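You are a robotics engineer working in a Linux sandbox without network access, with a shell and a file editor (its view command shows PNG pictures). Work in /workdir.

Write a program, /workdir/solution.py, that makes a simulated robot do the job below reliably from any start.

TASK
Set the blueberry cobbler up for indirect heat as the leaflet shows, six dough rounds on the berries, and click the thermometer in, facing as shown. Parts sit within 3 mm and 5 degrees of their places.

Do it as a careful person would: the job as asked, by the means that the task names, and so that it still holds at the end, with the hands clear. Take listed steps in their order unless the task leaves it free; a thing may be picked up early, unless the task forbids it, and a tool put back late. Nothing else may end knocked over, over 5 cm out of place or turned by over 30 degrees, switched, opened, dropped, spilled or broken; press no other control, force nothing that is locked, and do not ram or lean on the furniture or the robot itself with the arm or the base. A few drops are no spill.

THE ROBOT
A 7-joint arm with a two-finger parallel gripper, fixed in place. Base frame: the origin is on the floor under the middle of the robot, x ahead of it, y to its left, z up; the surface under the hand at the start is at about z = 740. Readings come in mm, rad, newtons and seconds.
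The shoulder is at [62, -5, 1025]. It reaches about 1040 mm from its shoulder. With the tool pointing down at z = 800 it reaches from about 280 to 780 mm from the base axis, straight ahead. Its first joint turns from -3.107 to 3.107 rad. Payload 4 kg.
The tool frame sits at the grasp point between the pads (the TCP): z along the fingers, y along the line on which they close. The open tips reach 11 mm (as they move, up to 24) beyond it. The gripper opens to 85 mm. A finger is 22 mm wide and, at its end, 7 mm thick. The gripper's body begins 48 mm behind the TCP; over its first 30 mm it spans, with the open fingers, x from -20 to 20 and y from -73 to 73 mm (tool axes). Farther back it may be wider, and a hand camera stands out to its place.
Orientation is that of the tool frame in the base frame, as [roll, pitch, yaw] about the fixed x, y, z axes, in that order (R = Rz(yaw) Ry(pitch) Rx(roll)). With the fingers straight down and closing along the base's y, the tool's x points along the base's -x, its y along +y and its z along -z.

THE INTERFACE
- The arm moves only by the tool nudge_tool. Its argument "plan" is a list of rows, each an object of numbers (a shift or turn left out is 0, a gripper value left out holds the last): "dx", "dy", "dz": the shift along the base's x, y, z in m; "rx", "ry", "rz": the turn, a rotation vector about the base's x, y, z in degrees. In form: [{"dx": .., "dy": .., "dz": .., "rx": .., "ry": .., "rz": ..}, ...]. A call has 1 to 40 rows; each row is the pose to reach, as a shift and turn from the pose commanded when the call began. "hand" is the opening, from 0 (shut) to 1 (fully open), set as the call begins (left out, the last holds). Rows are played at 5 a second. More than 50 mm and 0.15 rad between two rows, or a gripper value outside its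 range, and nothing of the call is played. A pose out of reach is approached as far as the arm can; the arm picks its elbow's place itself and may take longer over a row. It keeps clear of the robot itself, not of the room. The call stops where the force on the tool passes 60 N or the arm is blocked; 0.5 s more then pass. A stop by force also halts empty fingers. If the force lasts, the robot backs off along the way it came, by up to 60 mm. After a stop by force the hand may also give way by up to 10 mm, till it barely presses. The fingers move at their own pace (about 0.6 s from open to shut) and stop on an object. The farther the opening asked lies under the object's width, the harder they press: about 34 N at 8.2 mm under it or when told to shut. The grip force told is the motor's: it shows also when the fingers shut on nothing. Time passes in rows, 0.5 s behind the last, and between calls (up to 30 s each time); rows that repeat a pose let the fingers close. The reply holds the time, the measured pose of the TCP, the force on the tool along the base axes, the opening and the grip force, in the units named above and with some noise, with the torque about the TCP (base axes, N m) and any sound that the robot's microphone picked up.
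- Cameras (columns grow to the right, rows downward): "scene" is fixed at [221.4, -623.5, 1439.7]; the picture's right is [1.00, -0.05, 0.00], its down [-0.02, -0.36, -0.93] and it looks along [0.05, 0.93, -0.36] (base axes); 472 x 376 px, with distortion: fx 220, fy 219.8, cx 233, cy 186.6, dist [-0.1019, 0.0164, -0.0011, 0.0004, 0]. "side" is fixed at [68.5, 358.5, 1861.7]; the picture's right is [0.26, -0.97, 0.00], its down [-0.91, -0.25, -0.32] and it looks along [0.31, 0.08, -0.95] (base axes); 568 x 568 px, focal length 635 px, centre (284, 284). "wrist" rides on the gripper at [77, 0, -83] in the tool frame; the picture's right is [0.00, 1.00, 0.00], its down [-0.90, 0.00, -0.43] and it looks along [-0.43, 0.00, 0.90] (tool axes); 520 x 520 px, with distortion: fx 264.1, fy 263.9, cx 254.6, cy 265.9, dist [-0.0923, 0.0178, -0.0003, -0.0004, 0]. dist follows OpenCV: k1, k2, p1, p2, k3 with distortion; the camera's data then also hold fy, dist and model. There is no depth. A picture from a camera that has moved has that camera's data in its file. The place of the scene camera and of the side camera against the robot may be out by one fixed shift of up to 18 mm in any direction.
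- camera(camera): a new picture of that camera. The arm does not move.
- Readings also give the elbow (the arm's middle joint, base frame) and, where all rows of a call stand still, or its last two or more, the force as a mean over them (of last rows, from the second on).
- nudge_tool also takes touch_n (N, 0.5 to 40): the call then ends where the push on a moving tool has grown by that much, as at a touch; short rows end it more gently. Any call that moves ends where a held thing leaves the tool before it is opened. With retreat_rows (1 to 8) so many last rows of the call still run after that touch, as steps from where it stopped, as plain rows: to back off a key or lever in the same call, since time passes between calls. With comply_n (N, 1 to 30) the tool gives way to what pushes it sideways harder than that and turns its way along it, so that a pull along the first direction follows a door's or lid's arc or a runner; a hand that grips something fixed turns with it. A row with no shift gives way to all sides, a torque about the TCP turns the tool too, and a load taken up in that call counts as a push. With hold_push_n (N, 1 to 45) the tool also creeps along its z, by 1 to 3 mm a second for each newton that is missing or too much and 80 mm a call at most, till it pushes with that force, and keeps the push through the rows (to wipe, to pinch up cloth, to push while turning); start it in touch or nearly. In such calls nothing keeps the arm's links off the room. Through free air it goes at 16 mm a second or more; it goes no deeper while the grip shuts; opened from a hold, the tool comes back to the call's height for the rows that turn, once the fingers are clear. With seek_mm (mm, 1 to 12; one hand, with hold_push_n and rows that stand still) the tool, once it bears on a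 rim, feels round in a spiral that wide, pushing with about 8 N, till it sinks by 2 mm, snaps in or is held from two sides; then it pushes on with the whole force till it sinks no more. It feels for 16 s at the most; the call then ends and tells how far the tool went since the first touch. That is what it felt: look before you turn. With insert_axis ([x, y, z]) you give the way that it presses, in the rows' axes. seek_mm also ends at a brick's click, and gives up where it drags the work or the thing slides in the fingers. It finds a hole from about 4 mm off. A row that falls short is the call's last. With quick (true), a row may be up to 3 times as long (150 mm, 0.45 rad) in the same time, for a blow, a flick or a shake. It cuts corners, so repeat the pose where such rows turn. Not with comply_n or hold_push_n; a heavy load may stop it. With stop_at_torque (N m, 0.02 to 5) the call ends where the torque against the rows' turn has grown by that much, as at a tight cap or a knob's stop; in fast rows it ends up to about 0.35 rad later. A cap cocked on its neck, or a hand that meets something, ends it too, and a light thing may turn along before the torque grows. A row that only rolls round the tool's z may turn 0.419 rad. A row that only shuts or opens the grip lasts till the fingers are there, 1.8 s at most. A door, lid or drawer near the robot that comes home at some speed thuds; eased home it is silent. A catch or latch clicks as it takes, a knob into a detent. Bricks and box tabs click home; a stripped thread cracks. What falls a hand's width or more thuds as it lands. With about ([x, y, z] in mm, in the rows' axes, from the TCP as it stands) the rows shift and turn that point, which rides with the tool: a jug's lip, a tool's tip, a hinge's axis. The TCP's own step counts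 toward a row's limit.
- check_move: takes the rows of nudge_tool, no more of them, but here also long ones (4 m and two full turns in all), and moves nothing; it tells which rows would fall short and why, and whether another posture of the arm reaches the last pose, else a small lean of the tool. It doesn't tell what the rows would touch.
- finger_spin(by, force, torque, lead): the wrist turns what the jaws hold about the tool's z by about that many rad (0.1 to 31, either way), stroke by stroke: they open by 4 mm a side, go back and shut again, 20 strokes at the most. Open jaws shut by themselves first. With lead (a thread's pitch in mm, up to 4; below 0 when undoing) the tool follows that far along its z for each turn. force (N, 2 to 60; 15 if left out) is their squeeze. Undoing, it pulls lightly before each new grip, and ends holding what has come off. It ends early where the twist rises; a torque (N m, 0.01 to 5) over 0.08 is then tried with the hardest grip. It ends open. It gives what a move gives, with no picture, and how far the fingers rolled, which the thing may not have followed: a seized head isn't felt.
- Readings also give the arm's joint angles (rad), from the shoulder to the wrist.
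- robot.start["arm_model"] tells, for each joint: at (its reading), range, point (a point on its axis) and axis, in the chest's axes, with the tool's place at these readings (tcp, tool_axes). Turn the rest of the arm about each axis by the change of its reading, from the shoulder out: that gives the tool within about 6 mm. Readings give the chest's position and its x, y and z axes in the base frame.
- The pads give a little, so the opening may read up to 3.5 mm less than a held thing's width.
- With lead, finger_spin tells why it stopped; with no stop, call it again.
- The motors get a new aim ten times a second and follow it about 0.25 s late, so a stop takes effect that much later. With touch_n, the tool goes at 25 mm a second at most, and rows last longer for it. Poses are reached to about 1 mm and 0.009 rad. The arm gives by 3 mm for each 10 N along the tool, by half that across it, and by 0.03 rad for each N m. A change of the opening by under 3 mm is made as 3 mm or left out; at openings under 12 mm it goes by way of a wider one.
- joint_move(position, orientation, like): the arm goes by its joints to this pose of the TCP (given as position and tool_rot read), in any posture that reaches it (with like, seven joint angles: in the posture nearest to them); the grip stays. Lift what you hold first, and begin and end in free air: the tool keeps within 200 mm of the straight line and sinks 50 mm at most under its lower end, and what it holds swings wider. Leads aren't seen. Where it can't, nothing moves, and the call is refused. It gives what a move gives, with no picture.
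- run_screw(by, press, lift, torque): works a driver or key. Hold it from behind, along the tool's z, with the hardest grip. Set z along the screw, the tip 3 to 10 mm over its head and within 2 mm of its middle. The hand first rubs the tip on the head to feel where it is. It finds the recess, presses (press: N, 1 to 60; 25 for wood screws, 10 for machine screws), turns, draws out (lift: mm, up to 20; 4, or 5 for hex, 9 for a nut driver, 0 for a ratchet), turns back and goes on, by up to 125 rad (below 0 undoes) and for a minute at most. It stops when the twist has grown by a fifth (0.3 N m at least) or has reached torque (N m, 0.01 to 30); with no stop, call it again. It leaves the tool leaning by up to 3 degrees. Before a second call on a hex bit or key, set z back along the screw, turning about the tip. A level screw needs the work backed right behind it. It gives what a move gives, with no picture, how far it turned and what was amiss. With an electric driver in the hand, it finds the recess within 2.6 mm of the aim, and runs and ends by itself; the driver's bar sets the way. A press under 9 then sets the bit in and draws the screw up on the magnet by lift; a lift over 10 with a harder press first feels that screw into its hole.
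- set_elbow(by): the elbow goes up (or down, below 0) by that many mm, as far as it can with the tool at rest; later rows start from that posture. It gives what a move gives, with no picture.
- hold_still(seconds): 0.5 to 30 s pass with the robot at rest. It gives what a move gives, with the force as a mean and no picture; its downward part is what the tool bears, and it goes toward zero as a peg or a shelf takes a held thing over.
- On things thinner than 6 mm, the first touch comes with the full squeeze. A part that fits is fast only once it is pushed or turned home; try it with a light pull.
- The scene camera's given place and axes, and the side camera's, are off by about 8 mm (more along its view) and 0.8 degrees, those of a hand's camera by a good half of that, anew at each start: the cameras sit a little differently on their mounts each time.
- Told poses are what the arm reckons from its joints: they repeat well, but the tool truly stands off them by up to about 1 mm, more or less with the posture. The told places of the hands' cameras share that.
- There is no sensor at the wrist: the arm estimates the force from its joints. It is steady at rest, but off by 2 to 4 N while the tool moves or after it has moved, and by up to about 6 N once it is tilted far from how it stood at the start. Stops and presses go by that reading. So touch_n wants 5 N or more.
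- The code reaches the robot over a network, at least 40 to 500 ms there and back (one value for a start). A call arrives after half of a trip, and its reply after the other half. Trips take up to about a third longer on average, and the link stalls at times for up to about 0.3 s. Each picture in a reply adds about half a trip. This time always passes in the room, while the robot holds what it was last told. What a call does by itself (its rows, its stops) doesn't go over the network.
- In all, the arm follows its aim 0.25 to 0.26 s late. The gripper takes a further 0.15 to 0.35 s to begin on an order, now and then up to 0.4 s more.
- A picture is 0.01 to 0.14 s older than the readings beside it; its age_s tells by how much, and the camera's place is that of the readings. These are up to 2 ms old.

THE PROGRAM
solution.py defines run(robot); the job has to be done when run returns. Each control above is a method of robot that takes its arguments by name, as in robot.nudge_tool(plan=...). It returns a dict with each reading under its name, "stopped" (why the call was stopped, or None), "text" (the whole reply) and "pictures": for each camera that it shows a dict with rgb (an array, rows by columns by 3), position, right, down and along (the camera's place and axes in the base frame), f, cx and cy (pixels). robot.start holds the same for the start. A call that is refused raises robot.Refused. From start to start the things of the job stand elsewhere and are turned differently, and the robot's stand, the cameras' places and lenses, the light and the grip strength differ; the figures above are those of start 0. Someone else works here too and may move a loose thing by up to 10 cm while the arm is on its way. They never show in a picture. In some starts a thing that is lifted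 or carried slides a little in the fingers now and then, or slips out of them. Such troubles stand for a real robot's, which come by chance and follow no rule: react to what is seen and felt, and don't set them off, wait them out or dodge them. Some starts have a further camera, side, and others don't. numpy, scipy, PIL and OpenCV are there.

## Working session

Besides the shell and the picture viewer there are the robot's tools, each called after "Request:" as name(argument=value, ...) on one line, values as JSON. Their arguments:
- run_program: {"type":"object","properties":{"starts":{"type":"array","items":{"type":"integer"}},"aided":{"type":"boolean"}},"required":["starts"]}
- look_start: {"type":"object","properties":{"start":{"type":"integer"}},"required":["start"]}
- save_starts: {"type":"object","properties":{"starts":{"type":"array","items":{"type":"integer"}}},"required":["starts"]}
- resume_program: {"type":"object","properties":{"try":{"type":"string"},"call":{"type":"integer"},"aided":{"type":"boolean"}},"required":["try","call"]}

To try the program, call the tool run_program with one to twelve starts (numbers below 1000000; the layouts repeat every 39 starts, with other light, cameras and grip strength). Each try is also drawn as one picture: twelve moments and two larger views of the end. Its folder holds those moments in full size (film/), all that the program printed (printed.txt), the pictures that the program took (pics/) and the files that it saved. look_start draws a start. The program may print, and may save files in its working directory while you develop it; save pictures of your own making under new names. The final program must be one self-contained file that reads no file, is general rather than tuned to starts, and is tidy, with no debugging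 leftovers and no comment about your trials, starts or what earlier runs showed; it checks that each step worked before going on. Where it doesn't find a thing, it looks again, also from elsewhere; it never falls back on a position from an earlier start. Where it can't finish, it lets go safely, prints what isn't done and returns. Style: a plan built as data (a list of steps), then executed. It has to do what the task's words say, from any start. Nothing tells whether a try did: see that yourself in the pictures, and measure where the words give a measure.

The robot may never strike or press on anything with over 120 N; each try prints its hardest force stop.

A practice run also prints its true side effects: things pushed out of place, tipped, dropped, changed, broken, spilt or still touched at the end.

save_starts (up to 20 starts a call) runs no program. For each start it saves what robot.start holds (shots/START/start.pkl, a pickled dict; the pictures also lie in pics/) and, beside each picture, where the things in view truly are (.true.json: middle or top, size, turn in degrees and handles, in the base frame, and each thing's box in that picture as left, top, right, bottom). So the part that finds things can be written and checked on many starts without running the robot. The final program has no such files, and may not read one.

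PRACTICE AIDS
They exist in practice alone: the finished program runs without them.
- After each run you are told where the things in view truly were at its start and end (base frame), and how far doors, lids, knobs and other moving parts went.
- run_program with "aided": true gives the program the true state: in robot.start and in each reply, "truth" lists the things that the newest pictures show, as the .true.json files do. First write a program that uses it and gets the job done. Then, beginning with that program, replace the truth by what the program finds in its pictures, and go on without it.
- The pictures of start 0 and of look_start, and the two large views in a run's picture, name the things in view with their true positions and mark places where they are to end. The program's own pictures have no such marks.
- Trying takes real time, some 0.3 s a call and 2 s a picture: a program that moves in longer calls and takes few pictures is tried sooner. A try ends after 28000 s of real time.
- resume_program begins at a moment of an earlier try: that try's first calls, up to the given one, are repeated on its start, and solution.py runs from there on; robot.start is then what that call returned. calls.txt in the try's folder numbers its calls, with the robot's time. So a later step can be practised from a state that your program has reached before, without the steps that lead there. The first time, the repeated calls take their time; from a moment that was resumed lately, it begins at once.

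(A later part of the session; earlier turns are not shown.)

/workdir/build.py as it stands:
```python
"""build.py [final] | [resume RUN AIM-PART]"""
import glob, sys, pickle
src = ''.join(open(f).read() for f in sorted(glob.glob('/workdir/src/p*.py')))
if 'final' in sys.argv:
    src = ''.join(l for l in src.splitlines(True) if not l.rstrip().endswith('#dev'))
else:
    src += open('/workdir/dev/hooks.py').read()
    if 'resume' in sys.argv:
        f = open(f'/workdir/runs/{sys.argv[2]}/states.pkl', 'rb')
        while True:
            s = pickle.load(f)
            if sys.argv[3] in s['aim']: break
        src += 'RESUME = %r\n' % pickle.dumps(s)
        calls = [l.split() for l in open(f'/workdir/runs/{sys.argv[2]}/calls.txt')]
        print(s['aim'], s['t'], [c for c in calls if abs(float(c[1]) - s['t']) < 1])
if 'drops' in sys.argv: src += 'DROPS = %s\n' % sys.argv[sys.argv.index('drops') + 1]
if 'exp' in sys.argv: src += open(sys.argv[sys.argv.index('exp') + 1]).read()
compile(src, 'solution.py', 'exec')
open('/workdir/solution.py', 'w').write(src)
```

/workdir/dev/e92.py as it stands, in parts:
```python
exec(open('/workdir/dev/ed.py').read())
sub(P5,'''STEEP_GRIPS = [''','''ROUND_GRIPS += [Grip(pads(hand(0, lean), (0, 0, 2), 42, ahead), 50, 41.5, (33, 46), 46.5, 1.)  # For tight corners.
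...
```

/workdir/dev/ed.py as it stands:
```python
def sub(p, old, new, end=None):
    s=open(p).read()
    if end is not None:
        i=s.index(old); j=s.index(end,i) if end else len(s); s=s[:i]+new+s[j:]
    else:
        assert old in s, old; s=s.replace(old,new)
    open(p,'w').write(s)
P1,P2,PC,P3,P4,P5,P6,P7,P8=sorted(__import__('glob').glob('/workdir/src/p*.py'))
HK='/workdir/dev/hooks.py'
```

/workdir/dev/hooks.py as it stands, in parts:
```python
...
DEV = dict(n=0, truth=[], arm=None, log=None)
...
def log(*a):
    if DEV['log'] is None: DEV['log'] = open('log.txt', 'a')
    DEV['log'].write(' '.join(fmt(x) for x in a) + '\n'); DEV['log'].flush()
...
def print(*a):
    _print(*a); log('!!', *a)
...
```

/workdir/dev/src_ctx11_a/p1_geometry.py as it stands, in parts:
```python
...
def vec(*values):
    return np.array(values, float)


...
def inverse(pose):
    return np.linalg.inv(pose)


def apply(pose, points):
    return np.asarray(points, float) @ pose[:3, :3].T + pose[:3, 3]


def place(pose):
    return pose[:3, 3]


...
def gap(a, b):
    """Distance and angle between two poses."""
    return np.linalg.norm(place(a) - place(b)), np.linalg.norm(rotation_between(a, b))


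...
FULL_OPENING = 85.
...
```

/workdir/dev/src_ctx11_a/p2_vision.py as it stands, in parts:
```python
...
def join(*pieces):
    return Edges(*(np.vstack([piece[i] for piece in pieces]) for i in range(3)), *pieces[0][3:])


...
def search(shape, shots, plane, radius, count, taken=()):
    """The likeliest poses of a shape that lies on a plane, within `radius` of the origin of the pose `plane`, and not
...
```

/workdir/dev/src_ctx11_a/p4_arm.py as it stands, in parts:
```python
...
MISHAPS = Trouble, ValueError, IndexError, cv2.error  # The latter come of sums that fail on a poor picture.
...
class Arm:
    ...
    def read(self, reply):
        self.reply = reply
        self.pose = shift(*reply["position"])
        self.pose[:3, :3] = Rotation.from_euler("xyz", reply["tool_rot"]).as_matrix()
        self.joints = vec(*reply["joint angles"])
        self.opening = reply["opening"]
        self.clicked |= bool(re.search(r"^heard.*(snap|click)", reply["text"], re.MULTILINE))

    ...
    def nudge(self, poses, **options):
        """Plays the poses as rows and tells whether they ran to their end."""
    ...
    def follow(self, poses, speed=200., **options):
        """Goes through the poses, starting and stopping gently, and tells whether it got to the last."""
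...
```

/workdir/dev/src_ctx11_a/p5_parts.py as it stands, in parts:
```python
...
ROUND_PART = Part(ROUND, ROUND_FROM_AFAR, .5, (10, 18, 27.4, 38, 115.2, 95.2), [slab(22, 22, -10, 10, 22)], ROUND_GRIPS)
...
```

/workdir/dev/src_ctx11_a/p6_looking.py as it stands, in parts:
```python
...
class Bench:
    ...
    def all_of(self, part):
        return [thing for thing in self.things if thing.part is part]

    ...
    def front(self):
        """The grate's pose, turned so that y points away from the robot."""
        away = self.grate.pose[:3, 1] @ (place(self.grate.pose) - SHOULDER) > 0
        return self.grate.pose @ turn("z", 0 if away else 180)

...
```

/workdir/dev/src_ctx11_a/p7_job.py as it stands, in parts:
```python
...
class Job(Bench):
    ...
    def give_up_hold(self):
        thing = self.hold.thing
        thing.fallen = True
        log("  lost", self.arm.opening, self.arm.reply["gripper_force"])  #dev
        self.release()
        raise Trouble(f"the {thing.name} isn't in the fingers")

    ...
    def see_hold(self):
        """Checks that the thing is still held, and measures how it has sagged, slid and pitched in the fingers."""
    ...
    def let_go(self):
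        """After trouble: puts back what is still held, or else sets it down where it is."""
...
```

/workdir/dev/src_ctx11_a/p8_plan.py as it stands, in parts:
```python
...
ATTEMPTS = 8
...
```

Request:
run_program(starts=[4,6,8,9,10,14,16,17,21,22], aided=true)

```text
start 4: the program ran to its end; ended at 864 s after 445 calls; force stops 0; side effects: cb round0 on the floor; cb round1 on the floor; cb round4 on the floor; cb round5 on the floor; picture: runs/058_start4/film.png
truly, at the start (base frame, mm): iron baking grate middle [691.0, 158.0, 757.0], turned -91.0 degrees; heat shield middle [659.0, 466.0, 750.0], turned 96.0 degrees; wire trivet middle [792.0, -160.0, 755.0], turned -102.0 degrees; blueberry dish middle [488.0, -134.0, 766.0], turned -94.0 degrees; dough round middle [451.0, 314.0, 758.0], turned 25.0 degrees; dough round middle [425.0, 232.0, 757.0], turned 168.0 degrees; dough round middle [438.0, 86.0, 757.0], turned 72.0 degrees; dough round middle [511.0, 71.0, 754.0], turned 156.0 degrees; dough round middle [530.0, 205.0, 758.0], turned 2.0 degrees; dough round middle [443.0, 160.0, 758.0], turned 16.0 degrees; grate thermometer middle [456.0, 552.0, 748.0], turned -92.0 degrees; wooden block middle [475.0, 435.0, 751.0], turned -90.0 degrees
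truly, at the end (base frame, mm): 
Trouble with the trivet in the shield: the trivet isn't in the fingers.

start 6: the program ran to its end; ended at 582 s after 292 calls; force stops 0; side effects: cb round1 on the floor; cb round3 on the floor; cb round4 on the floor; picture: runs/058_start6/film.png
truly, at the start (base frame, mm): iron baking grate middle [612.0, -138.0, 757.0], turned -135.0 degrees; heat shield middle [770.0, 66.0, 750.0], turned -44.0 degrees; wire trivet middle [510.0, -484.0, 755.0], turned 133.0 degrees; blueberry dish middle [249.0, -244.0, 766.0], turned -144.0 degrees; dough round middle [562.0, 117.0, 756.0], turned -41.0 degrees; dough round middle [478.0, 54.0, 758.0], turned 49.0 degrees; dough round middle [413.0, 16.0, 758.0], turned -99.0 degrees; dough round middle [576.0, 26.0, 758.0], turned -71.0 degrees; dough round middle [517.0, -22.0, 758.0], turned -48.0 degrees; dough round middle [478.0, -73.0, 758.0], turned 24.0 degrees; grate thermometer middle [766.0, 267.0, 748.0], turned 38.0 degrees; floured board middle [494.0, 6.0, 744.0], turned -140.0 degrees; wooden block middle [644.0, 184.0, 751.0], turned -135.0 degrees
truly, at the end (base frame, mm): iron baking grate middle [612.0, -138.0, 757.0], turned -135.0 degrees; heat shield middle [622.0, -127.0, 767.0], turned 45.0 degrees; wire trivet middle [623.0, -129.0, 776.0], turned -135.0 degrees; blueberry dish middle [623.0, -129.0, 817.0], turned 45.0 degrees; dough round middle [562.0, 117.0, 756.0], turned -41.0 degrees; dough round middle [762.0, -542.0, 22.0], turned 83.0 degrees; dough round middle [486.0, 101.0, 755.0], turned -136.0 degrees; dough round middle [560.0, -371.0, 22.0], turned 29.0 degrees; dough round middle [488.0, 594.0, 22.0], turned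 -11.0 degrees; dough round middle [424.0, -297.0, 761.0], turned -36.0 degrees; grate thermometer middle [766.0, 267.0, 748.0], turned 38.0 degrees; leaflet middle [793.0, -303.0, 873.0], turned -127.0 degrees; floured board middle [493.0, 6.0, 744.0], turned -140.0 degrees
Trouble with the heat shield on the grate: the heat shield isn't where it was.

start 8: the program ran to its end; ended at 835 s after 393 calls; force stops 0; side effects: cb round0 on the floor; cb round3 on the floor; picture: runs/058_start8/film.png
truly, at the start (base frame, mm): iron baking grate middle [545.0, 455.0, 757.0], turned -91.0 degrees; heat shield middle [528.0, 754.0, 750.0], turned -171.0 degrees; wire trivet middle [583.0, 100.0, 755.0], turned -72.0 degrees; blueberry dish middle [368.0, 150.0, 766.0], turned -87.0 degrees; dough round middle [311.0, 513.0, 758.0], turned -142.0 degrees; dough round middle [397.0, 416.0, 758.0], turned 27.0 degrees; dough round middle [307.0, 330.0, 758.0], turned 75.0 degrees; dough round middle [398.0, 495.0, 758.0], turned -20.0 degrees; dough round middle [325.0, 814.0, 750.0], turned 112.0 degrees; dough round middle [401.0, 344.0, 758.0], turned 26.0 degrees; grate thermometer middle [381.0, 551.0, 753.0], turned -175.0 degrees; floured board middle [362.0, 419.0, 744.0], turned -89.0 degrees; wooden block middle [325.0, 685.0, 751.0], turned -90.0 degrees
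truly, at the end (base frame, mm):

start 9: the program ran to its end; ended at 556 s after 259 calls; force stops 0; side effects: cb round3 on the floor; picture: runs/058_start9/film.png
truly, at the start (base frame, mm): iron baking grate middle [587.0, 384.0, 757.0], turned -85.0 degrees; heat shield middle [603.0, 690.0, 750.0], turned 84.0 degrees; wire trivet middle [651.0, 12.0, 755.0], turned -95.0 degrees; blueberry dish middle [442.0, 42.0, 766.0], turned 75.0 degrees; dough round middle [405.0, 568.0, 750.0], turned 140.0 degrees; dough round middle [356.0, 405.0, 758.0], turned -67.0 degrees; dough round middle [324.0, 322.0, 757.0], turned 13.0 degrees; dough round middle [430.0, 481.0, 758.0], turned -21.0 degrees; dough round middle [430.0, 405.0, 758.0], turned 2.0 degrees; dough round middle [420.0, 238.0, 750.0], turned -30.0 degrees; grate thermometer middle [503.0, 732.0, 748.0], turned -19.0 degrees; gas valve middle [445.0, -200.0, 764.0], turned -90.0 degrees; gas valve middle [515.0, -200.0, 764.0], turned -73.0 degrees; gas valve middle [585.0, -200.0, 764.0], turned -56.0 degrees; sealing washer middle [457.0, -285.0, 762.0], turned -90.0 degrees; sealing washer middle [515.0, -285.0, 762.0], turned -90.0 degrees
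truly, at the end (base frame, mm): iron baking grate middle [587.0, 384.0, 757.0], turned -85.0 degrees; heat shield middle [586.0, 398.0, 767.0], turned 96.0 degrees; wire trivet middle [586.0, 398.0, 776.0], turned -84.0 degrees; blueberry dish middle [586.0, 398.0, 817.0], turned -84.0 degrees; dough round middle [553.0, 332.0, 847.0], turned 8.0 degrees; dough round middle [472.0, 353.0, 765.0], turned 9.0 degrees; dough round middle [421.0, 20.0, 762.0], turned 42.0 degrees; dough round middle [226.0, 124.0, 22.0], turned 87.0 degrees; dough round middle [477.0, 313.0, 758.0], turned 47.0 degrees; dough round middle [466.0, 385.0, 756.0], turned -83.0 degrees; grate thermometer middle [843.0, 114.0, 748.0], turned -53.0 degrees; floured board middle [392.0, 405.0, 744.0], turned -90.0 degrees; leaflet middle [849.0, 407.0, 873.0], turned -86.0 degrees

start 10: the program ran to its end; ended at 607 s after 302 calls; force stops 0; side effects: cb round0 on the floor; cb round1 on the floor; picture: runs/058_start10/film.png
truly, at the start (base frame, mm): iron baking grate middle [530.0, 435.0, 757.0], turned -90.0 degrees; heat shield middle [565.0, 739.0, 750.0], turned 14.0 degrees; wire trivet middle [550.0, 143.0, 755.0], turned -90.0 degrees; blueberry dish middle [383.0, 81.0, 766.0], turned 85.0 degrees; dough round middle [290.0, 376.0, 758.0], turned -76.0 degrees; dough round middle [348.0, 764.0, 750.0], turned 37.0 degrees; dough round middle [279.0, 294.0, 754.0], turned 154.0 degrees; dough round middle [381.0, 497.0, 758.0], turned -103.0 degrees; dough round middle [372.0, 600.0, 750.0], turned 10.0 degrees; dough round middle [371.0, 353.0, 758.0], turned 26.0 degrees; grate thermometer middle [242.0, 680.0, 747.0], turned 81.0 degrees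; floured board middle [333.0, 429.0, 744.0], turned -89.0 degrees
truly, at the end (base frame, mm): 
Trouble with the heat shield on the grate: the heat shield isn't where it was.

start 14: the program ran to its end; ended at 457 s after 238 calls; force stops 0; side effects: cb round1 on the floor; picture: runs/058_start14/film.png
truly, at the start (base frame, mm): iron baking grate middle [357.0, -444.0, 757.0], turned 177.0 degrees; heat shield middle [692.0, -422.0, 750.0], turned -73.0 degrees; wire trivet middle [19.0, -502.0, 755.0], turned -71.0 degrees; blueberry dish middle [85.0, -257.0, 766.0], turned 179.0 degrees; dough round middle [517.0, -166.0, 755.0], turned 103.0 degrees; dough round middle [378.0, -184.0, 758.0], turned -75.0 degrees; dough round middle [310.0, -188.0, 758.0], turned 91.0 degrees; dough round middle [525.0, -258.0, 757.0], turned -102.0 degrees; dough round middle [405.0, -280.0, 758.0], turned -88.0 degrees; dough round middle [278.0, -264.0, 755.0], turned 63.0 degrees; grate thermometer middle [773.0, -206.0, 748.0], turned -56.0 degrees; floured board middle [405.0, -243.0, 744.0], turned 180.0 degrees
truly, at the end (base frame, mm): iron baking grate middle [357.0, -444.0, 757.0], turned 177.0 degrees; heat shield middle [372.0, -444.0, 767.0], turned -3.0 degrees; wire trivet middle [372.0, -445.0, 776.0], turned -3.0 degrees; blueberry dish middle [371.0, -444.0, 817.0], turned 177.0 degrees; dough round middle [516.0, -164.0, 755.0], turned 104.0 degrees; dough round middle [852.0, -216.0, 22.0], turned 39.0 degrees; dough round middle [451.0, -424.0, 845.0], turned 120.0 degrees; dough round middle [527.0, -259.0, 756.0], turned -105.0 degrees; dough round middle [336.0, -328.0, 762.0], turned 165.0 degrees; dough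 round middle [274.0, -236.0, 754.0], turned 79.0 degrees; grate thermometer middle [773.0, -206.0, 748.0], turned -56.0 degrees; floured board middle [405.0, -243.0, 744.0], turned 180.0 degrees; wooden block middle [692.0, -227.0, 751.0], turned -173.0 degrees
Trouble with the dish on the trivet: the dish isn't where it was.

start 16: the program ran to its end; ended at 1064 s after 454 calls; force stops 0; side effects: none; picture: runs/058_start16/film.png
truly, at the start (base frame, mm): iron baking grate middle [709.0, -54.0, 757.0], turned -135.0 degrees; heat shield middle [933.0, 139.0, 750.0], turned -136.0 degrees; wire trivet middle [488.0, -369.0, 755.0], turned -95.0 degrees; blueberry dish middle [368.0, -149.0, 766.0], turned -126.0 degrees; dough round middle [647.0, 287.0, 750.0], turned -62.0 degrees; dough round middle [572.0, 149.0, 758.0], turned 51.0 degrees; dough round middle [526.0, 77.0, 758.0], turned -91.0 degrees; dough round middle [707.0, 179.0, 755.0], turned -134.0 degrees; dough round middle [632.0, 76.0, 758.0], turned -45.0 degrees; dough round middle [548.0, -16.0, 756.0], turned -125.0 degrees; grate thermometer middle [844.0, 354.0, 748.0], turned -126.0 degrees; floured board middle [607.0, 102.0, 744.0], turned -137.0 degrees
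truly, at the end (base frame, mm): iron baking grate middle [709.0, -54.0, 757.0], turned -135.0 degrees; heat shield middle [721.0, -44.0, 767.0], turned -135.0 degrees; wire trivet middle [721.0, -44.0, 776.0], turned -135.0 degrees; blueberry dish middle [721.0, -43.0, 817.0], turned 44.0 degrees; dough round middle [751.0, 31.0, 843.0], turned -71.0 degrees; dough round middle [436.0, -697.0, 752.0], turned -23.0 degrees; dough round middle [611.0, -662.0, 762.0], turned -43.0 degrees; dough round middle [633.0, -115.0, 849.0], turned -170.0 degrees; dough round middle [291.0, -424.0, 761.0], turned 120.0 degrees; dough round middle [866.0, 12.0, 760.0], turned -162.0 degrees; grate thermometer middle [844.0, 354.0, 748.0], turned -126.0 degrees; floured board middle [607.0, 103.0, 744.0], turned -137.0 degrees; leaflet middle [934.0, -193.0, 873.0], turned -138.0 degrees

start 17: the program ran to its end; ended at 613 s after 302 calls; force stops 0; side effects: cb round2 on the floor; cb round3 on the floor; picture: runs/058_start17/film.png
truly, at the start (base frame, mm): iron baking grate middle [452.0, -440.0, 757.0], turned 176.0 degrees; heat shield middle [726.0, -448.0, 750.0], turned 77.0 degrees; wire trivet middle [70.0, -608.0, 755.0], turned -161.0 degrees; blueberry dish middle [138.0, -270.0, 766.0], turned -174.0 degrees; dough round middle [528.0, -215.0, 758.0], turned 177.0 degrees; dough round middle [433.0, -188.0, 758.0], turned -85.0 degrees; dough round middle [341.0, -180.0, 758.0], turned -100.0 degrees; dough round middle [524.0, -289.0, 758.0], turned -114.0 degrees; dough round middle [414.0, -275.0, 758.0], turned -100.0 degrees; dough round middle [340.0, -291.0, 758.0], turned 16.0 degrees; grate thermometer middle [590.0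, -191.0, 752.0], turned -77.0 degrees; floured board middle [450.0, -247.0, 744.0], turned 177.0 degrees; wooden block middle [685.0, -225.0, 751.0], turned -180.0 degrees
truly, at the end (base frame, mm): iron baking grate middle [452.0, -440.0, 757.0], turned 176.0 degrees; heat shield middle [466.0, -442.0, 767.0], turned -4.0 degrees; wire trivet middle [466.0, -442.0, 776.0], turned 176.0 degrees; blueberry dish middle [467.0, -442.0, 817.0], turned -4.0 degrees; dough round middle [354.0, -435.0, 850.0], turned 97.0 degrees; dough round middle [546.0, -459.0, 844.0], turned -19.0 degrees; dough round middle [835.0, -648.0, 10.0], turned -34.0 degrees; dough round middle [278.0, 1830.0, 10.0], turned -147.0 degrees; dough round middle [622.0, -418.0, 762.0], turned -178.0 degrees; dough round middle [328.0, -324.0, 762.0], turned 2.0 degrees; grate thermometer middle [590.0, -191.0, 752.0], turned -78.0 degrees; floured board middle [450.0, -247.0, 744.0], turned 177.0 degrees; leaflet middle [483.0, -699.0, 873.0], turned 179.0 degrees; wooden block middle [685.0, -225.0, 751.0], turned -180.0 degrees

start 21: the program ran to its end; ended at 444 s after 232 calls; force stops 0; side effects: cb round5 on the floor; picture: runs/058_start21/film.png
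truly, at the start (base frame, mm): iron baking grate middle [732.0, -23.0, 757.0], turned -135.0 degrees; heat shield middle [973.0, 144.0, 750.0], turned -55.0 degrees; wire trivet middle [491.0, -272.0, 755.0], turned -140.0 degrees; blueberry dish middle [386.0, -136.0, 766.0], turned 48.0 degrees; dough round middle [664.0, 248.0, 756.0], turned 69.0 degrees; dough round middle [588.0, 151.0, 758.0], turned -112.0 degrees; dough round middle [485.0, 81.0, 756.0], turned 165.0 degrees; dough round middle [717.0, 167.0, 758.0], turned 48.0 degrees; dough round middle [640.0, 98.0, 758.0], turned -43.0 degrees; dough round middle [586.0, 45.0, 758.0], turned -20.0 degrees; grate thermometer middle [826.0, 371.0, 748.0], turned 114.0 degrees; leaflet middle [812.0, -266.0, 873.0], turned -138.0 degrees; floured board middle [614.0, 124.0, 744.0], turned -135.0 degrees; gas valve middle [258.0, -400.0, 764.0], turned -118.0 degrees; gas valve middle [307.0, -449.0, 764.0], turned -101.0 degrees; gas valve middle [209.0, -350.0, 764.0], turned -135.0 degrees
truly, at the end (base frame, mm): iron baking grate middle [732.0, -23.0, 757.0], turned -135.0 degrees; heat shield middle [743.0, -14.0, 767.0], turned -135.0 degrees; wire trivet middle [743.0, -14.0, 776.0], turned -135.0 degrees; blueberry dish middle [742.0, -14.0, 817.0], turned -135.0 degrees; dough round middle [518.0, 70.0, 770.0], turned 41.0 degrees; dough round middle [250.0, -450.0, 762.0], turned 43.0 degrees; dough round middle [474.0, 79.0, 754.0], turned 155.0 degrees; dough round middle [915.0, 43.0, 750.0], turned 86.0 degrees; dough round middle [600.0, 194.0, 770.0], turned 21.0 degrees; dough round middle [-1303.0, 1285.0, 22.0], turned 122.0 degrees; grate thermometer middle [826.0, 371.0,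 748.0], turned 114.0 degrees; floured board middle [614.0, 124.0, 744.0], turned -135.0 degrees; leaflet middle [812.0, -266.0, 873.0], turned -138.0 degrees; wooden block middle [750.0, 290.0, 751.0], turned -135.0 degrees

start 22: the program ran to its end; ended at 519 s after 269 calls; force stops 0; side effects: cb round0 on the floor; picture: runs/058_start22/film.png
truly, at the start (base frame, mm): iron baking grate middle [486.0, 443.0, 757.0], turned -88.0 degrees; heat shield middle [448.0, 744.0, 750.0], turned 7.0 degrees; wire trivet middle [529.0, 53.0, 755.0], turned -114.0 degrees; blueberry dish middle [315.0, 21.0, 766.0], turned 99.0 degrees; dough round middle [254.0, 810.0, 750.0], turned 155.0 degrees; dough round middle [256.0, 455.0, 758.0], turned -67.0 degrees; dough round middle [245.0, 360.0, 758.0], turned -144.0 degrees; dough round middle [324.0, 558.0, 758.0], turned 91.0 degrees; dough round middle [459.0, 245.0, 750.0], turned -153.0 degrees; dough round middle [324.0, 325.0, 755.0], turned -109.0 degrees; grate thermometer middle [231.0, 540.0, 755.0], turned 160.0 degrees; floured board middle [293.0, 455.0, 744.0], turned -90.0 degrees; wooden block middle [275.0, 685.0, 751.0], turned -90.0 degrees
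truly, at the end (base frame, mm): iron baking grate middle [486.0, 443.0, 757.0], turned -88.0 degrees; heat shield middle [486.0, 457.0, 767.0], turned 91.0 degrees; wire trivet middle [487.0, 457.0, 776.0], turned -89.0 degrees; blueberry dish middle [487.0, 459.0, 817.0], turned -88.0 degrees; dough round middle [214.0, 183.0, 22.0], turned -119.0 degrees; dough round middle [365.0, 403.0, 756.0], turned -96.0 degrees; dough round middle [370.0, 436.0, 766.0], turned -171.0 degrees; dough round middle [466.0, 322.0, 779.0], turned -27.0 degrees; dough round middle [312.0, 363.0, 770.0], turned 108.0 degrees; dough round middle [324.0, 321.0, 754.0], turned -106.0 degrees; grate thermometer middle [230.0, 540.0, 755.0], turned 160.0 degrees; floured board middle [293.0, 455.0, 744.0], turned -90.0 degrees; wooden block middle [275.0, 685.0, 751.0], turned -90.0 degrees; leaflet middle [713.0, 430.0, 873.0], turned -91.0 degrees
Trouble with the trivet in the shield: the trivet isn't where it was.
```

```bash
cd /workdir; python3 build.py final; cat > dev/t100.py <<'E'
import glob,re,sys,numpy as np
from collections import defaultdict
R=defaultdict(list)
for f in sorted(glob.glob(f'/workdir/runs/{sys.argv[1]}_*/log.txt')):
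    for l in open(f):
        if l.startswith('FALL'):
            w=l.split(); key=(w[1],w[2]); s=float(w[3]); e=l.split('end')[1]
            p=None if 'GONE' in e else np.array(re.search(r'\[(.*)\]',e).group(1).split(),float)
            R[key].append((s,p,float(e.split()[-1]),f.split('start')[1][:2].strip('/')))
for k in sorted(R):
    L=sorted(R[k],key=lambda x:x[0])
    print(k,len(L),'gone',sum(p is None for _,p,*_ in L),'edge',sum(p is not None and 45<t<135 for _,p,t,_ in L),'far',sum(p is not None and np.hypot(*p[:2])>350 for _,p,t,_ in L))
    print('   ',' '.join('%d:%s'%(s,'GONE'+n if p is None else '(%d,%d,%d)%d'%(*p,t)) for s,p,t,n in L))
E
python3 dev/t100.py 058
```

```text
('front', '250.00') 23 gone 5 edge 2 far 0
    7:GONE4 8:(-1,-120,15)16 9:(16,-144,18)0 10:(15,-185,18)0 11:(-63,-209,18)180 13:(38,-162,18)180 14:GONE21 18:(-120,-146,10)0 19:(-23,-120,17)21 29:GONE4 31:(8,-138,18)180 36:GONE9 43:(-204,-251,10)180 48:(48,-140,18)0 53:(75,-148,17)0 54:GONE6 54:(100,-216,30)90 58:(-31,-102,25)27 58:(41,-113,23)90 59:(-1,-114,22)163 60:(161,-123,10)0 64:(-32,-118,18)175 64:(51,-108,20)38
('front', '80.00') 31 gone 5 edge 9 far 1
    -2:(7,-263,15)163 -1:(34,-46,107)90 0:(-102,-120,9)180 2:(-24,-245,18)180 3:GONE8 4:(-53,-147,17)180 6:(-27,-167,18)180 7:(-32,-177,30)90 8:(-44,-248,30)88 11:GONE17 13:(60,-195,18)0 13:(-38,-230,18)0 14:(53,-123,16)161 15:(4,-120,16)161 15:(-46,-144,18)180 27:(120,-213,10)0 27:(15,-212,18)180 28:(34,-117,25)95 31:GONE10 32:(-56,-106,21)90 34:GONE4 35:GONE4 35:(-111,-258,18)0 41:(-55,-158,26)28 45:(17,-116,26)46 52:(-330,-136,21)90 53:(14,-257,18)180 54:(48,-119,15)16 56:(88,-176,30)90 56:(-47,-127,18)0 58:(146,-107,22)90
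('left', '250.00') 16 gone 3 edge 2 far 0
    7:(-10,-19,95)0 10:(-80,13,104)33 10:(-179,-63,10)180 12:GONE22 15:(-188,-13,10)0 16:(-201,-8,10)180 19:(-193,-68,9)0 30:GONE6 30:(-262,76,10)0 31:(-153,-32,22)90 34:(-162,81,10)180 36:(-327,79,10)0 42:(-200,-6,21)90 43:GONE10 43:(-176,-7,10)0 61:(-187,41,9)0
('left', '80.00') 16 gone 4 edge 2 far 0
    0:(-29,-4,95)180 5:(-78,-23,106)35 6:(-80,-29,105)36 9:(-112,-17,109)170 11:GONE14 13:GONE6 16:(-97,10,109)5 19:GONE10 23:(-198,-29,10)0 24:GONE10 35:(-239,59,21)90 37:(-183,-221,10)180 52:(-167,38,22)90 55:(-152,147,9)0 61:(-169,-12,10)180 63:(-197,47,10)0
('right', '250.00') 19 gone 0 edge 3 far 5
    -2:(63,-38,107)90 -1:(61,-23,96)180 0:(92,10,109)180 6:(509,364,22)90 10:(344,7,10)0 16:(140,-125,11)0 22:(188,28,10)180 28:(359,-97,10)0 30:(366,-123,10)180 31:(303,-128,10)180 33:(360,-200,22)90 40:(196,26,10)0 47:(264,90,10)0 47:(139,9,26)0 49:(141,-19,27)0 51:(170,-23,20)39 51:(383,213,10)180 56:(270,-41,10)0 63:(255,13,10)180
('right', '80.00') 13 gone 0 edge 3 far 2
    3:(30,28,95)180 8:(112,-9,109)17 9:(112,3,109)31 13:(177,210,12)175 14:(124,-6,38)103 25:(658,267,12)173 26:(158,-21,28)173 30:(134,-24,39)90 37:(259,-19,21)90 44:(223,99,10)0 53:(571,-29,21)39 56:(237,26,10)0 58:(328,50,10)180
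```

```bash
cd /workdir; cat dev/bias.py; cat dev/r05[4-7].txt | python3 dev/bias.py; cat dev/t96.py; cat dev/t97.py; sed -n 570,580p src/p7_job.py
```

```text
import sys, numpy as np
np.set_printoptions(precision=2,suppress=True,linewidth=200)
E=[]
for l in sys.stdin:
    if not l.strip(): continue
    n,g,s,t,d,r,h=[np.array(p.split(),float) for p in l.split('|')]
    a=np.radians(g[2]); R=np.array([[np.cos(a),np.sin(a)],[-np.sin(a),np.cos(a)]])
    L=lambda p:R@(p[:2]-g[:2])+(14,0)
    rs=np.array([L(p) for p in r.reshape(6,2)]); sp=np.c_[np.clip(np.round(rs[:,0]/56),-1,1)*56,np.sign(rs[:,1])*28]
    E.append(np.r_[L(s),L(t),L(d),(rs-sp).mean(0),L(h)-(144.5,-78)]); print(int(n[0]),E[-1])
print('     shield xy, trivet xy, dish xy, rounds xy, thermo xy'); print('mean',np.mean(E,0)); print('sd  ',np.std(E,0))
129 [-1.03  0.21 -2.03  0.16 -2.03  0.16 -1.69  0.01 -0.22 -0.29]
130 [-0.93 -1.78 -1.03  0.21 -0.93 -1.78 -1.29 -1.3   1.72  0.81]
131 [-0.03  0.27 -1.03  0.21 -1.03  0.21 -1.2   0.2  -0.22 -0.29]
132 [-0.99  0.52 -1.96  1.56 -1.96  1.56 -1.97  1.06 -0.13  0.4 ]
133 [-1.56  0.   -0.85  0.71 -0.14  0.   -0.14  1.18 -1.1  -0.49]
134 [-1.03 -0.05 -1.03 -0.05 -2.1   0.88 -1.21  0.11  0.26 -0.07]
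135 [-0.99  0.52 -1.03 -0.48  0.01  0.49 -0.69 -0.32 -0.16 -0.6 ]
136 [-0.03  0.27  0.02 -0.73 -0.03  0.27  0.15 -0.06 -0.22 -0.29]
137 [ 0.01 -0.49  0.97  0.55  0.01 -0.49  1.15  0.22  0.32 -0.48]
138 [-0.85 -0.71 -0.85 -0.71 -2.26  0.71 -1.32  0.47 -0.39 -1.2 ]
139 [-0.99  0.52  0.04  1.49  0.01  0.49  0.01  0.49 -1.16 -0.56]
140 [-0.99  0.52 -1.99  0.56 -2.03 -0.44 -1.69 -0.45 -0.09  1.4 ]
141 [-0.96  1.52 -0.96  1.52  0.01  0.49  0.01  0.66 -0.16 -0.6 ]
142 [-1.   -1.   -1.    1.   -2.   -1.   -0.83 -1.    0.5   0.  ]
143 [ 0.    0.    0.    1.    0.    0.    0.67  0.5   0.5  -0.  ]
144 [-2.   -1.   -2.   -1.   -1.   -1.   -0.67 -1.    0.5  -0.  ]
145 [ 0.01  0.49  1.04  1.45 -0.03 -0.51  0.18  0.48 -0.13  0.4 ]
146 [ 0.02  1.24  0.    0.24 -1.02 -0.74 -0.34 -0.08  0.15 -0.29]
147 [-0.02 -0.76  0.    0.24 -0.02 -0.76 -0.18 -0.75  0.17  0.71]
148 [ 1.02  0.68  1.07  1.68 -0.03 -0.27  0.83  0.19  1.6  -0.02]
150 [ 1.07  1.68  1.02  0.68 -0.03 -0.27  0.14 -0.11  0.65  1.03]
151 [ 0.    0.    0.   -1.    0.   -2.   -0.17 -1.5   0.5  -0.  ]
152 [1.75 1.73 1.86 0.73 0.86 0.63 1.23 0.33 0.34 0.25]
153 [-1.03 -1.74 -1.02 -0.74 -0.02 -0.76 -0.03 -1.42  1.14 -1.31]
154 [ 0.02  1.24 -1.    0.26 -1.    0.26 -1.68 -0.56  0.15 -0.29]
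155 [ 1.    0.    1.    2.    0.    0.    0.83  0.    0.5  -0.  ]
156 [-0.03  1.76 -0.02  0.76 -1.02  0.74 -0.68  0.91  0.88  0.28]
157 [-1.96  1.56 -1.96  1.56  0.01  0.49  0.02  0.82 -0.13  0.4 ]
158 [-0.96 -1.52 -0.99 -0.52 -0.96 -1.52 -0.96 -1.36  0.32 -0.48]
159 [-0.98 -0.79 -0.03  0.27  0.91  1.32  0.27  0.78  0.77 -0.24]
160 [-1.02  0.74 -1.03  1.74 -1.02  0.74 -0.18  0.42 -0.11 -0.74]
161 [ 1.    1.    0.    2.   -1.    1.    0.    0.67 -0.5  -1.  ]
162 [-0.85 -0.71 -0.85 -0.71  0.56 -0.71 -0.02 -0.35  0.31 -0.49]
163 [-1.    0.   -2.    0.    0.    0.    0.33 -0.67  0.5  -0.  ]
164 [-0.02  0.76 -1.03  1.74 -1.02  0.74 -1.52  1.23 -0.12  0.26]
165 [-0.03  0.22  0.05  1.22  0.96  0.14  0.95 -0.03  1.31  1.22]
166 [-1.  -1.  -1.  -1.  -1.  -1.  -0.5 -0.5  0.5 -0. ]
167 [ 0.    0.24  0.02  1.24  0.02  1.24  0.18  0.74  0.15 -0.29]
     shield xy, trivet xy, dish xy, rounds xy, thermo xy
mean [-0.43  0.16 -0.52  0.52 -0.53 -0.02 -0.32  0.    0.23 -0.07]
sd   [0.84 0.94 0.98 0.91 0.87 0.84 0.84 0.74 0.6  0.59]
"""re-measure the end state of unaided runs from the last picture; compare with the pasted truths"""
exec(open('/workdir/dev/t93.py').read().split("def one")[0])
rows=[(r,l) for r in sys.argv[1:] for l in open(f'/workdir/dev/r{r}.txt') if l.strip()]
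class B(Bench):
    def __init__(s,z): s.table=z
def one(a):
    r,l=a; n,g,s,t,d,rs,h=[np.array(p.split(),float) for p in l.split('|')]
    fs=sorted(glob.glob(f'/workdir/runs/{r}_start{int(n[0])}/pics/*_wrist.png'))[1:]
    S=[Shot(pic_of(f),85.2,None) for f in fs[:9]]; mount=find_mount(S)
    for x in S: x.seat(mount)
    G0=fit_grate(GRATE,S[1:6],vec(*g[:2],740),60,LEVEL).pose; G0=level(G0); G0=G0 if abs(wrap(yaw(G0)-g[2]))<90 else G0@turn('z',180)
    shot=Shot(pic_of(fs[-1]),34,mount)
    G=fit(GRATE._replace(edges=GRATE.edges[:1]),[shot],G0,FLAT,5.,[(G0@shift(-14,0,51.2),(92,64,50))]).pose
    D=B(G0[2,3]).sight(Thing(DISH_PART),[shot],G@shift(-14,0,51.2)).pose
    T=shift(*g[:2],740)@turn('z',g[2]); out=[]
    for p in rs.reshape(6,2):
        tr=apply(inverse(T),(*p,835))[:2]+(14,0); sp=vec(np.clip(np.round(tr[0]/56),-1,1)*56,np.sign(tr[1])*28)
        m=fit(ROUND,[shot],G@shift(*sp+(-14,0),95.2),FLAT*NO_SPIN).pose
        out.append((sp,tr-sp,place(inverse(G)@m)[:2]+(14,0)-sp,place(inverse(G0)@m)[:2]+(14,0)-sp))
    return dict(n=int(n[0]),G0=np.r_[place(inverse(T)@G0),wrap(yaw(G0)-g[2])],G=np.r_[place(inverse(T)@G)[:2],wrap(yaw(G)-g[2])],
                dish=(apply(inverse(T),(*d[:2],0))[:2]+(14,0),place(inverse(G)@D)[:2]+(14,0)),r=np.array(sorted(out,key=lambda o:tuple(o[0]))))
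from multiprocessing import Pool
with Pool(4) as p: R=p.map(one,rows)
pickle.dump(R,open('/workdir/dev/ends.pkl','wb'))
np.set_printoptions(precision=2)
for x in R:
    e=x['r'][:,2]-x['r'][:,1]
    print(x['n'],'grate survey',x['G0'],'last',x['G'],'| measured max %.1f true max %.1f'%(np.hypot(*x['r'][:,2].T).max(),np.hypot(*x['r'][:,1].T).max()),'mean err',e.mean(0))
A=np.array([x['r'] for x in R])
print('spots',A[0,:,0].tolist())
for k,name in((1,'true miss'),(2,'measured miss')): print(name,'mean',A[:,:,k].mean(0).ravel(),'sd',A[:,:,k].reshape(-1,2).std(0))
for k,name in((2,'err (last grate)'),(3,'err (survey grate)')): e=A[:,:,k]-A[:,:,1]; print(name,'mean',e.mean(0).ravel(),'sd',e.reshape(-1,2).std(0),'common sd',e.mean(1).std(0))
E=np.array([x['dish'][1]-x['dish'][0] for x in R]); print('dish err',E.mean(0),E.std(0))
import glob,pickle,numpy as np,os
def errs(g,a,big,rs):
    a=np.radians(a); R=np.array([[np.cos(a),np.sin(a)],[-np.sin(a),np.cos(a)]]); L=lambda p:R@(np.array(p[:2])-g[:2])+(14,0)
    rs=np.array([L(p) for p in rs]); return np.vstack([[L(p) for p in big],rs-np.c_[np.clip(np.round(rs[:,0]/56),-1,1)*56,np.sign(rs[:,1])*28]])
U,A=[],[]
for r in('054','055','056'):
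    for l in open(f'dev/r{r}.txt'):
        n,g,s,t,d,rs,h=[np.array(p.split(),float) for p in l.split('|')]; U.append(errs(g,g[2],[s,t,d],rs.reshape(6,2)))
for d in sorted(sum((glob.glob('runs/'+p+'*') for p in '048 049 050 052 053'.split()),[])):
    if not os.path.exists(d+'/shots.pkl') or 'Done' not in open(d+'/printed.txt').read(): continue
    f=open(d+'/shots.pkl','rb')
    while True:
        try: T=pickle.load(f)['truth']
        except EOFError: break
    k=lambda w:[t for t in T if w in t['name']]
    try: e=errs(np.array(k('baking')[0]['centre']),k('baking')[0]['yaw'],[k(w)[0]['centre'] for w in('shield','trivet','dish')],[t['centre'] for t in k('round')])
    except IndexError: continue
    if e.shape==(9,2): A.append(e)
for name,E in(('unaided',U),('aided',A),('all',U+A)):
    E=np.array(E); print(name,len(E),'mean x',E[...,0].mean().round(2))
    for s in(0,.2,.3,.4,.6):
        m=np.linalg.norm(E+(s,0),axis=-1).max(1); print('  shift',s,'mean worst %.2f'%m.mean(),'>2.5:',(m>2.5).sum(),'>=2.95:',(m>=2.95).sum(),'max %.1f'%m.max())
        if not self.arm.clicked:
            raise Trouble("the thermometer doesn't click in")

    def look_over(self):
        """Checks the filled dish, and puts right a dough round that has been pushed aside."""
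        seen = self.inspect()
        for thing in self.all_of(ROUND_PART):
            if thing not in seen or self.miss(thing) > LIMITS[2]:
                self.stack(ROUND_PART, thing.spot)
```

```bash
cd /workdir; time python3 dev/t96.py 054 055 056 057 2>&1 | cut -c1-220
```

```text
129 grate survey [-1.35  0.17  0.6  -0.21] last [-1.52  0.2  -0.23] | measured max 1.5 true max 2.5 mean err [ 0.57 -0.24]
130 grate survey [-0.49 -1.51 -0.26  0.37] last [-0.78 -1.26  0.41] | measured max 1.7 true max 3.0 mean err [0.15 0.45]
131 grate survey [-1.4  -0.11 -0.22  0.01] last [-1.39 -0.57  0.07] | measured max 0.8 true max 1.7 mean err [0.86 0.02]
132 grate survey [-0.7  -0.3  -0.35  0.29] last [-1.06  0.07  0.23] | measured max 1.7 true max 2.5 mean err [ 0.83 -0.66]
133 grate survey [-0.    0.3   0.56 -0.51] last [ 0.    0.08 -0.43] | measured max 2.0 true max 1.9 mean err [ 0.64 -0.48]
134 grate survey [-0.61 -0.35 -0.15  0.13] last [-0.74 -0.05  0.14] | measured max 0.9 true max 2.1 mean err [ 0.58 -0.03]
135 grate survey [-0.88 -1.52 -0.06 -0.09] last [-1.44 -1.27 -0.08] | measured max 1.8 true max 1.8 mean err [ 0.91 -0.34]
136 grate survey [ 0.41 -0.38 -0.31 -0.5 ] last [ 0.31 -0.79 -0.48] | measured max 1.2 true max 1.4 mean err [-0.24 -0.5 ]
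137 grate survey [ 0.39 -0.48 -0.81 -0.05] last [ 0.35 -0.48  0.04] | measured max 1.9 true max 2.1 mean err [ 0.21 -0.23]
138 grate survey [-0.77 -0.9  -0.2  -0.32] last [-0.65 -0.83 -0.24] | measured max 1.9 true max 2.1 mean err [ 0.15 -0.4 ]
139 grate survey [ 0.19  0.45 -0.62 -0.5 ] last [-0.23  0.46 -0.45] | measured max 2.2 true max 1.8 mean err [ 0.78 -0.57]
140 grate survey [-0.55  0.16 -0.26  0.26] last [-1.21 -0.03  0.33] | measured max 2.1 true max 2.6 mean err [ 0.72 -0.45]
141 grate survey [-0.14  0.43  0.51 -0.26] last [-0.59  0.29 -0.26] | measured max 1.0 true max 1.5 mean err [ 0.46 -0.42]
142 grate survey [-0.41 -0.37 -0.26  0.02] last [-0.79 -0.53  0.01] | measured max 1.8 true max 2.2 mean err [ 0.67 -0.15]
143 grate survey [-0.09  0.13 -0.74  0.03] last [-0.15 -0.01  0.1 ] | measured max 1.4 true max 1.4 mean err [ 0.1  -0.22]
144 grate survey [-0.71 -1.38  0.48  0.11] last [-1.09 -1.29  0.13] | measured max 1.5 true max 2.2 mean err [0.4  0.13]
145 grate survey [ 0.25  0.11 -1.1   0.11] last [-0.07  0.22  0.19] | measured max 1.3 true max 1.5 mean err [0.37 0.13]
146 grate survey [ 0.21 -0.83 -1.1   0.08] last [-0.12 -0.91  0.11] | measured max 1.5 true max 1.5 mean err [ 0.7  -0.07]
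147 grate survey [ 0.34 -1.   -1.15  0.38] last [ 0.05 -1.61  0.39] | measured max 1.2 true max 1.8 mean err [0.39 0.45]
148 grate survey [ 1.88  0.56 -1.04 -0.15] last [ 2.02  0.42 -0.04] | measured max 1.7 true max 1.7 mean err [-0.45  0.  ]
150 grate survey [ 0.24 -1.01  0.2   0.34] last [-0.01 -1.06  0.34] | measured max 2.0 true max 1.4 mean err [ 0.47 -0.34]
151 grate survey [ 0.12 -0.89 -0.08  0.33] last [ 0.07 -1.1   0.4 ] | measured max 1.6 true max 2.2 mean err [0.31 0.68]
152 grate survey [ 0.52  1.04  0.02 -0.11] last [ 0.79  1.2  -0.1 ] | measured max 1.6 true max 2.0 mean err [-0.35  0.1 ]
153 grate survey [ 0.96 -2.65  0.9   0.01] last [ 0.4  -2.39  0.07] | measured max 2.3 true max 3.2 mean err [-0.08  0.56]
154 grate survey [-1.44  0.55 -0.77  0.1 ] last [-2.02 -0.16  0.19] | measured max 1.7 true max 2.6 mean err [ 1.39 -0.01]
155 grate survey [ 1.37  0.42 -0.39  0.  ] last [1.28 0.09 0.12] | measured max 1.9 true max 2.0 mean err [ 0.17 -0.12]
156 grate survey [ 0.16 -0.18  0.37 -0.04] last [-0.46  0.19  0.  ] | measured max 0.9 true max 1.9 mean err [ 0.63 -0.73]
157 grate survey [-0.54  0.68  0.1   0.06] last [-0.46  0.45  0.09] | measured max 1.9 true max 1.8 mean err [ 0.68 -0.53]
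158 grate survey [ 0.15 -1.82 -0.71  0.04] last [ 0.13 -1.73  0.09] | measured max 1.5 true max 2.5 mean err [0.45 0.7 ]
159 grate survey [ 1.15 -0.55 -0.65  0.15] last [ 1.17 -0.49  0.24] | measured max 1.5 true max 1.9 mean err [-0.19 -0.27]
160 grate survey [-0.28 -0.39 -0.03 -0.4 ] last [-0.23 -0.33 -0.39] | measured max 1.0 true max 1.8 mean err [ 0.28 -0.24]
161 grate survey [ 0.05  0.74  0.84 -0.5 ] last [-0.11  0.9  -0.51] | measured max 2.3 true max 2.2 mean err [ 0.64 -0.72]
162 grate survey [ 0.39 -0.24  0.11 -0.08] last [ 0.21 -0.14 -0.1 ] | measured max 1.7 true max 1.5 mean err [ 0.21 -0.08]
163 grate survey [-0.8  -0.45  0.01 -0.  ] last [-0.81 -0.37  0.09] | measured max 1.7 true max 1.4 mean err [ 0.16 -0.22]
164 grate survey [-0.69  0.92 -0.64 -0.23] last [-0.95  1.16 -0.24] | measured max 1.5 true max 3.1 mean err [ 0.68 -0.96]
165 grate survey [ 0.35 -0.08 -0.02  0.49] last [ 0.37 -0.05  0.53] | measured max 1.5 true max 1.7 mean err [-0.14  0.29]
166 grate survey [-0.09 -0.54 -0.06  0.05] last [-0.47 -0.38  0.14] | measured max 1.6 true max 1.4 mean err [ 0.56 -0.  ]
167 grate survey [ 0.97  0.8  -1.01 -0.17] last [ 0.83  0.7  -0.2 ] | measured max 1.2 true max 1.4 mean err [ 0.16 -0.56]
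spots [[-56.0, -28.0], [-56.0, 28.0], [-0.0, -28.0], [-0.0, 28.0], [56.0, -28.0], [56.0, 28.0]]
true miss mean [-0.33 -0.07 -0.48  0.05 -0.03  0.26 -0.29  0.04 -0.39 -0.13 -0.37 -0.15] sd [1.02 0.96]
measured miss mean [-0.07 -0.29 -0.15 -0.07  0.34 -0.35  0.16  0.25 -0.   -0.32  0.17 -0.19] sd [0.82 0.74]
err (last grate) mean [ 0.27 -0.21  0.33 -0.12  0.36 -0.6   0.46  0.21  0.38 -0.19  0.54 -0.04] sd [0.49 0.56] common sd [0.38 0.39]
err (survey grate) mean [ 0.09 -0.28  0.11 -0.19  0.18 -0.64  0.24  0.18  0.2  -0.19  0.32 -0.04] sd [0.44 0.59] common sd [0.32 0.43]
dish err [ 0.74 -0.25] [0.49 0.49]
real	1m15.439s
user	2m25.464s
sys	0m2.972s
```

```bash
cd /workdir; sed -i "s/for r in('054','055','056')/for r in('054','055','056','057')/" dev/t97.py; python3 dev/t97.py; grep -n "STACK\b" src/*.py; grep -n "^GRATE\b" -A12 src/p2_vision.py; grep -n "SOCKET_PLACE" src/*.py | head
```

```text
unaided 38 mean x -0.38
  shift 0 mean worst 2.09 >2.5: 7 >=2.95: 3 max 3.2
  shift 0.2 mean worst 2.05 >2.5: 4 >=2.95: 1 max 3.3
  shift 0.3 mean worst 2.03 >2.5: 4 >=2.95: 1 max 3.3
  shift 0.4 mean worst 2.03 >2.5: 4 >=2.95: 1 max 3.4
  shift 0.6 mean worst 2.05 >2.5: 6 >=2.95: 1 max 3.5
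aided 41 mean x -0.26
  shift 0 mean worst 1.95 >2.5: 4 >=2.95: 0 max 2.8
  shift 0.2 mean worst 1.93 >2.5: 5 >=2.95: 0 max 2.7
  shift 0.3 mean worst 1.92 >2.5: 6 >=2.95: 0 max 2.6
  shift 0.4 mean worst 1.93 >2.5: 6 >=2.95: 0 max 2.7
  shift 0.6 mean worst 1.97 >2.5: 5 >=2.95: 0 max 2.9
all 79 mean x -0.32
  shift 0 mean worst 2.02 >2.5: 11 >=2.95: 3 max 3.2
  shift 0.2 mean worst 1.98 >2.5: 9 >=2.95: 1 max 3.3
  shift 0.3 mean worst 1.98 >2.5: 10 >=2.95: 1 max 3.3
  shift 0.4 mean worst 1.98 >2.5: 10 >=2.95: 1 max 3.4
  shift 0.6 mean worst 2.00 >2.5: 11 >=2.95: 1 max 3.5
src/p7_job.py:12:STACK = vec(-14, 0, 0)
src/p7_job.py:339:        by_grate = self.grate.pose @ shift(*STACK + (*thing.spot, thing.part.levels[-1]))
src/p7_job.py:352:        centre = apply(self.grate.pose, STACK + GRATE_TOP * UP)
159:GRATE = Shape("grate", [
160-    outline(145.7, 95.9, 16.6, 0, "dark", 0, FROM_INSIDE),
161-    join(*[line((x, -62, 17.6), (x, 62, 17.6), "steel", 4.5, spacing=12.) for x in np.arange(-6, 7) * 20.1]),
162-], (146, 96, 26), 180)
163-SOCKET = Shape("socket", [arc((0, 0, 0), 10.3, "any", spacing=1.5), arc((0, 0, -2.2), 3.3, "dark", spacing=.8)],
164-               (11, 11, 0), 0)
165-SHIELD = Shape("heat shield", [
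166-    outline(112.2, 77.2, 19.6, 9, "warm", 0, FROM_INSIDE),
167-    outline(113.5, 78.5, 19.8, 10, "bright", 1.1),
168-], (115, 80, 20), 180)
169-TRIVET = Shape("trivet", [
170-    outline(107, 72, 25.2, 0, "any", 1.4),
171-    join(*[line((x, -66, 28.2), (x, 66, 28.2), "any", 1.3, spacing=8.) for x in np.arange(-4, 5) * 22]),
src/p2_vision.py:158:SOCKET_PLACE = vec(130.5, -78, SOCKET_TOP)
src/p5_parts.py:73:    slab(146, 96, 0, GRATE_TOP), slab(10.5, 10.5, 0, SOCKET_TOP, 10.5, at=SOCKET_PLACE[:2]),
src/p6_looking.py:223:        sockets = [fit(SOCKET, close, end @ shift(*SOCKET_PLACE), vec(1, 1, .1, .01, .01, .01), 3.).support
src/p7_job.py:473:        return self.grate.pose @ shift(*SOCKET_PLACE + STANDING_HEIGHT * UP) @ turn("z", angle) @ UPRIGHT
src/p7_job.py:500:        expected = self.grate.pose @ shift(*SOCKET_PLACE)
src/p7_job.py:527:        start, mouth = self.arm.pose, apply(self.grate.pose, SOCKET_PLACE - 4 * UP)
```

```bash
cd /workdir; python3 - <<'E'
exec(open('/workdir/dev/ed.py').read())
sub(P7,'STACK = vec(-14, 0, 0)','STACK = vec(-13.7, 0, 0)')
E
cat > dev/x_zone.py <<'E'

def dev_drop(job, way):
    """Test drop of each round once, at the stack's front or over the dish."""
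    h = job.hold; arm = job.arm
    if h.thing.part is not ROUND_PART: return
    rng = DEV.setdefault('rng', np.random.default_rng(int(abs(job.grate.pose[0, 3]) * 1000) + 5))
    done = DEV.setdefault('dropped', set())
    if id(h.thing) in done: return
    done.add(id(h.thing))
    if rng.random() > .75: return
    F = inverse(job.front()); P = [apply(F, place(t @ h.offset)) for t in way]
    ks = [k for k in range(2, 24) if P[k][1] > -135 and abs(P[k][0]) < 150]
    if not ks: return
    k = int(rng.choice(ks))
    if not (arm.follow(way[:1]) and arm.follow(way[1:k + 1])): return job.see_hold()
    arm.nudge([way[min(k + 2, 24)] if gap(way[k], way[min(k + 2, 24)])[1] < 8 else way[k]], hand=52 / FULL_OPENING)
    arm.nudge([arm.pose] * 3, hand=46 / FULL_OPENING)
    log('  DROP', h.thing.name, k, P[k])
    job.give_up_hold()
_carry_out = carry_out
def carry_out(job, step):
    for _ in range(ATTEMPTS):
        try:
            step.action(job, *step.arguments)
            return True
        except MISHAPS as trouble:
            print(f"{step.aim[4:]}: {str(trouble)[-28:]}") if 'in the fingers' not in str(trouble) else log('!!', step.aim, trouble)
            if not isinstance(trouble, Trouble): log("!! BUG", __import__("traceback").format_exc())
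            job.let_go()
            if 'to be found' in str(trouble) and 'dough' in step.aim:
                T = {tuple(t['centre']) for c in ('scene', 'wrist') for t in job.arm.robot.camera(camera=c).get('truth') or [] if 'round' in t['name'] and t['centre'][2] > 700}
                log('  TRUE', sorted(T))
                if len(T) < len(job.all_of(ROUND_PART)):
                    job.things.remove(next(t for t in job.all_of(ROUND_PART) if t.spot == step.arguments[1])); print('gone'); return True
    return False
PLAN = PLAN[:-2]
E
python3 build.py exp dev/x_zone.py
```

```text
(no output)
```

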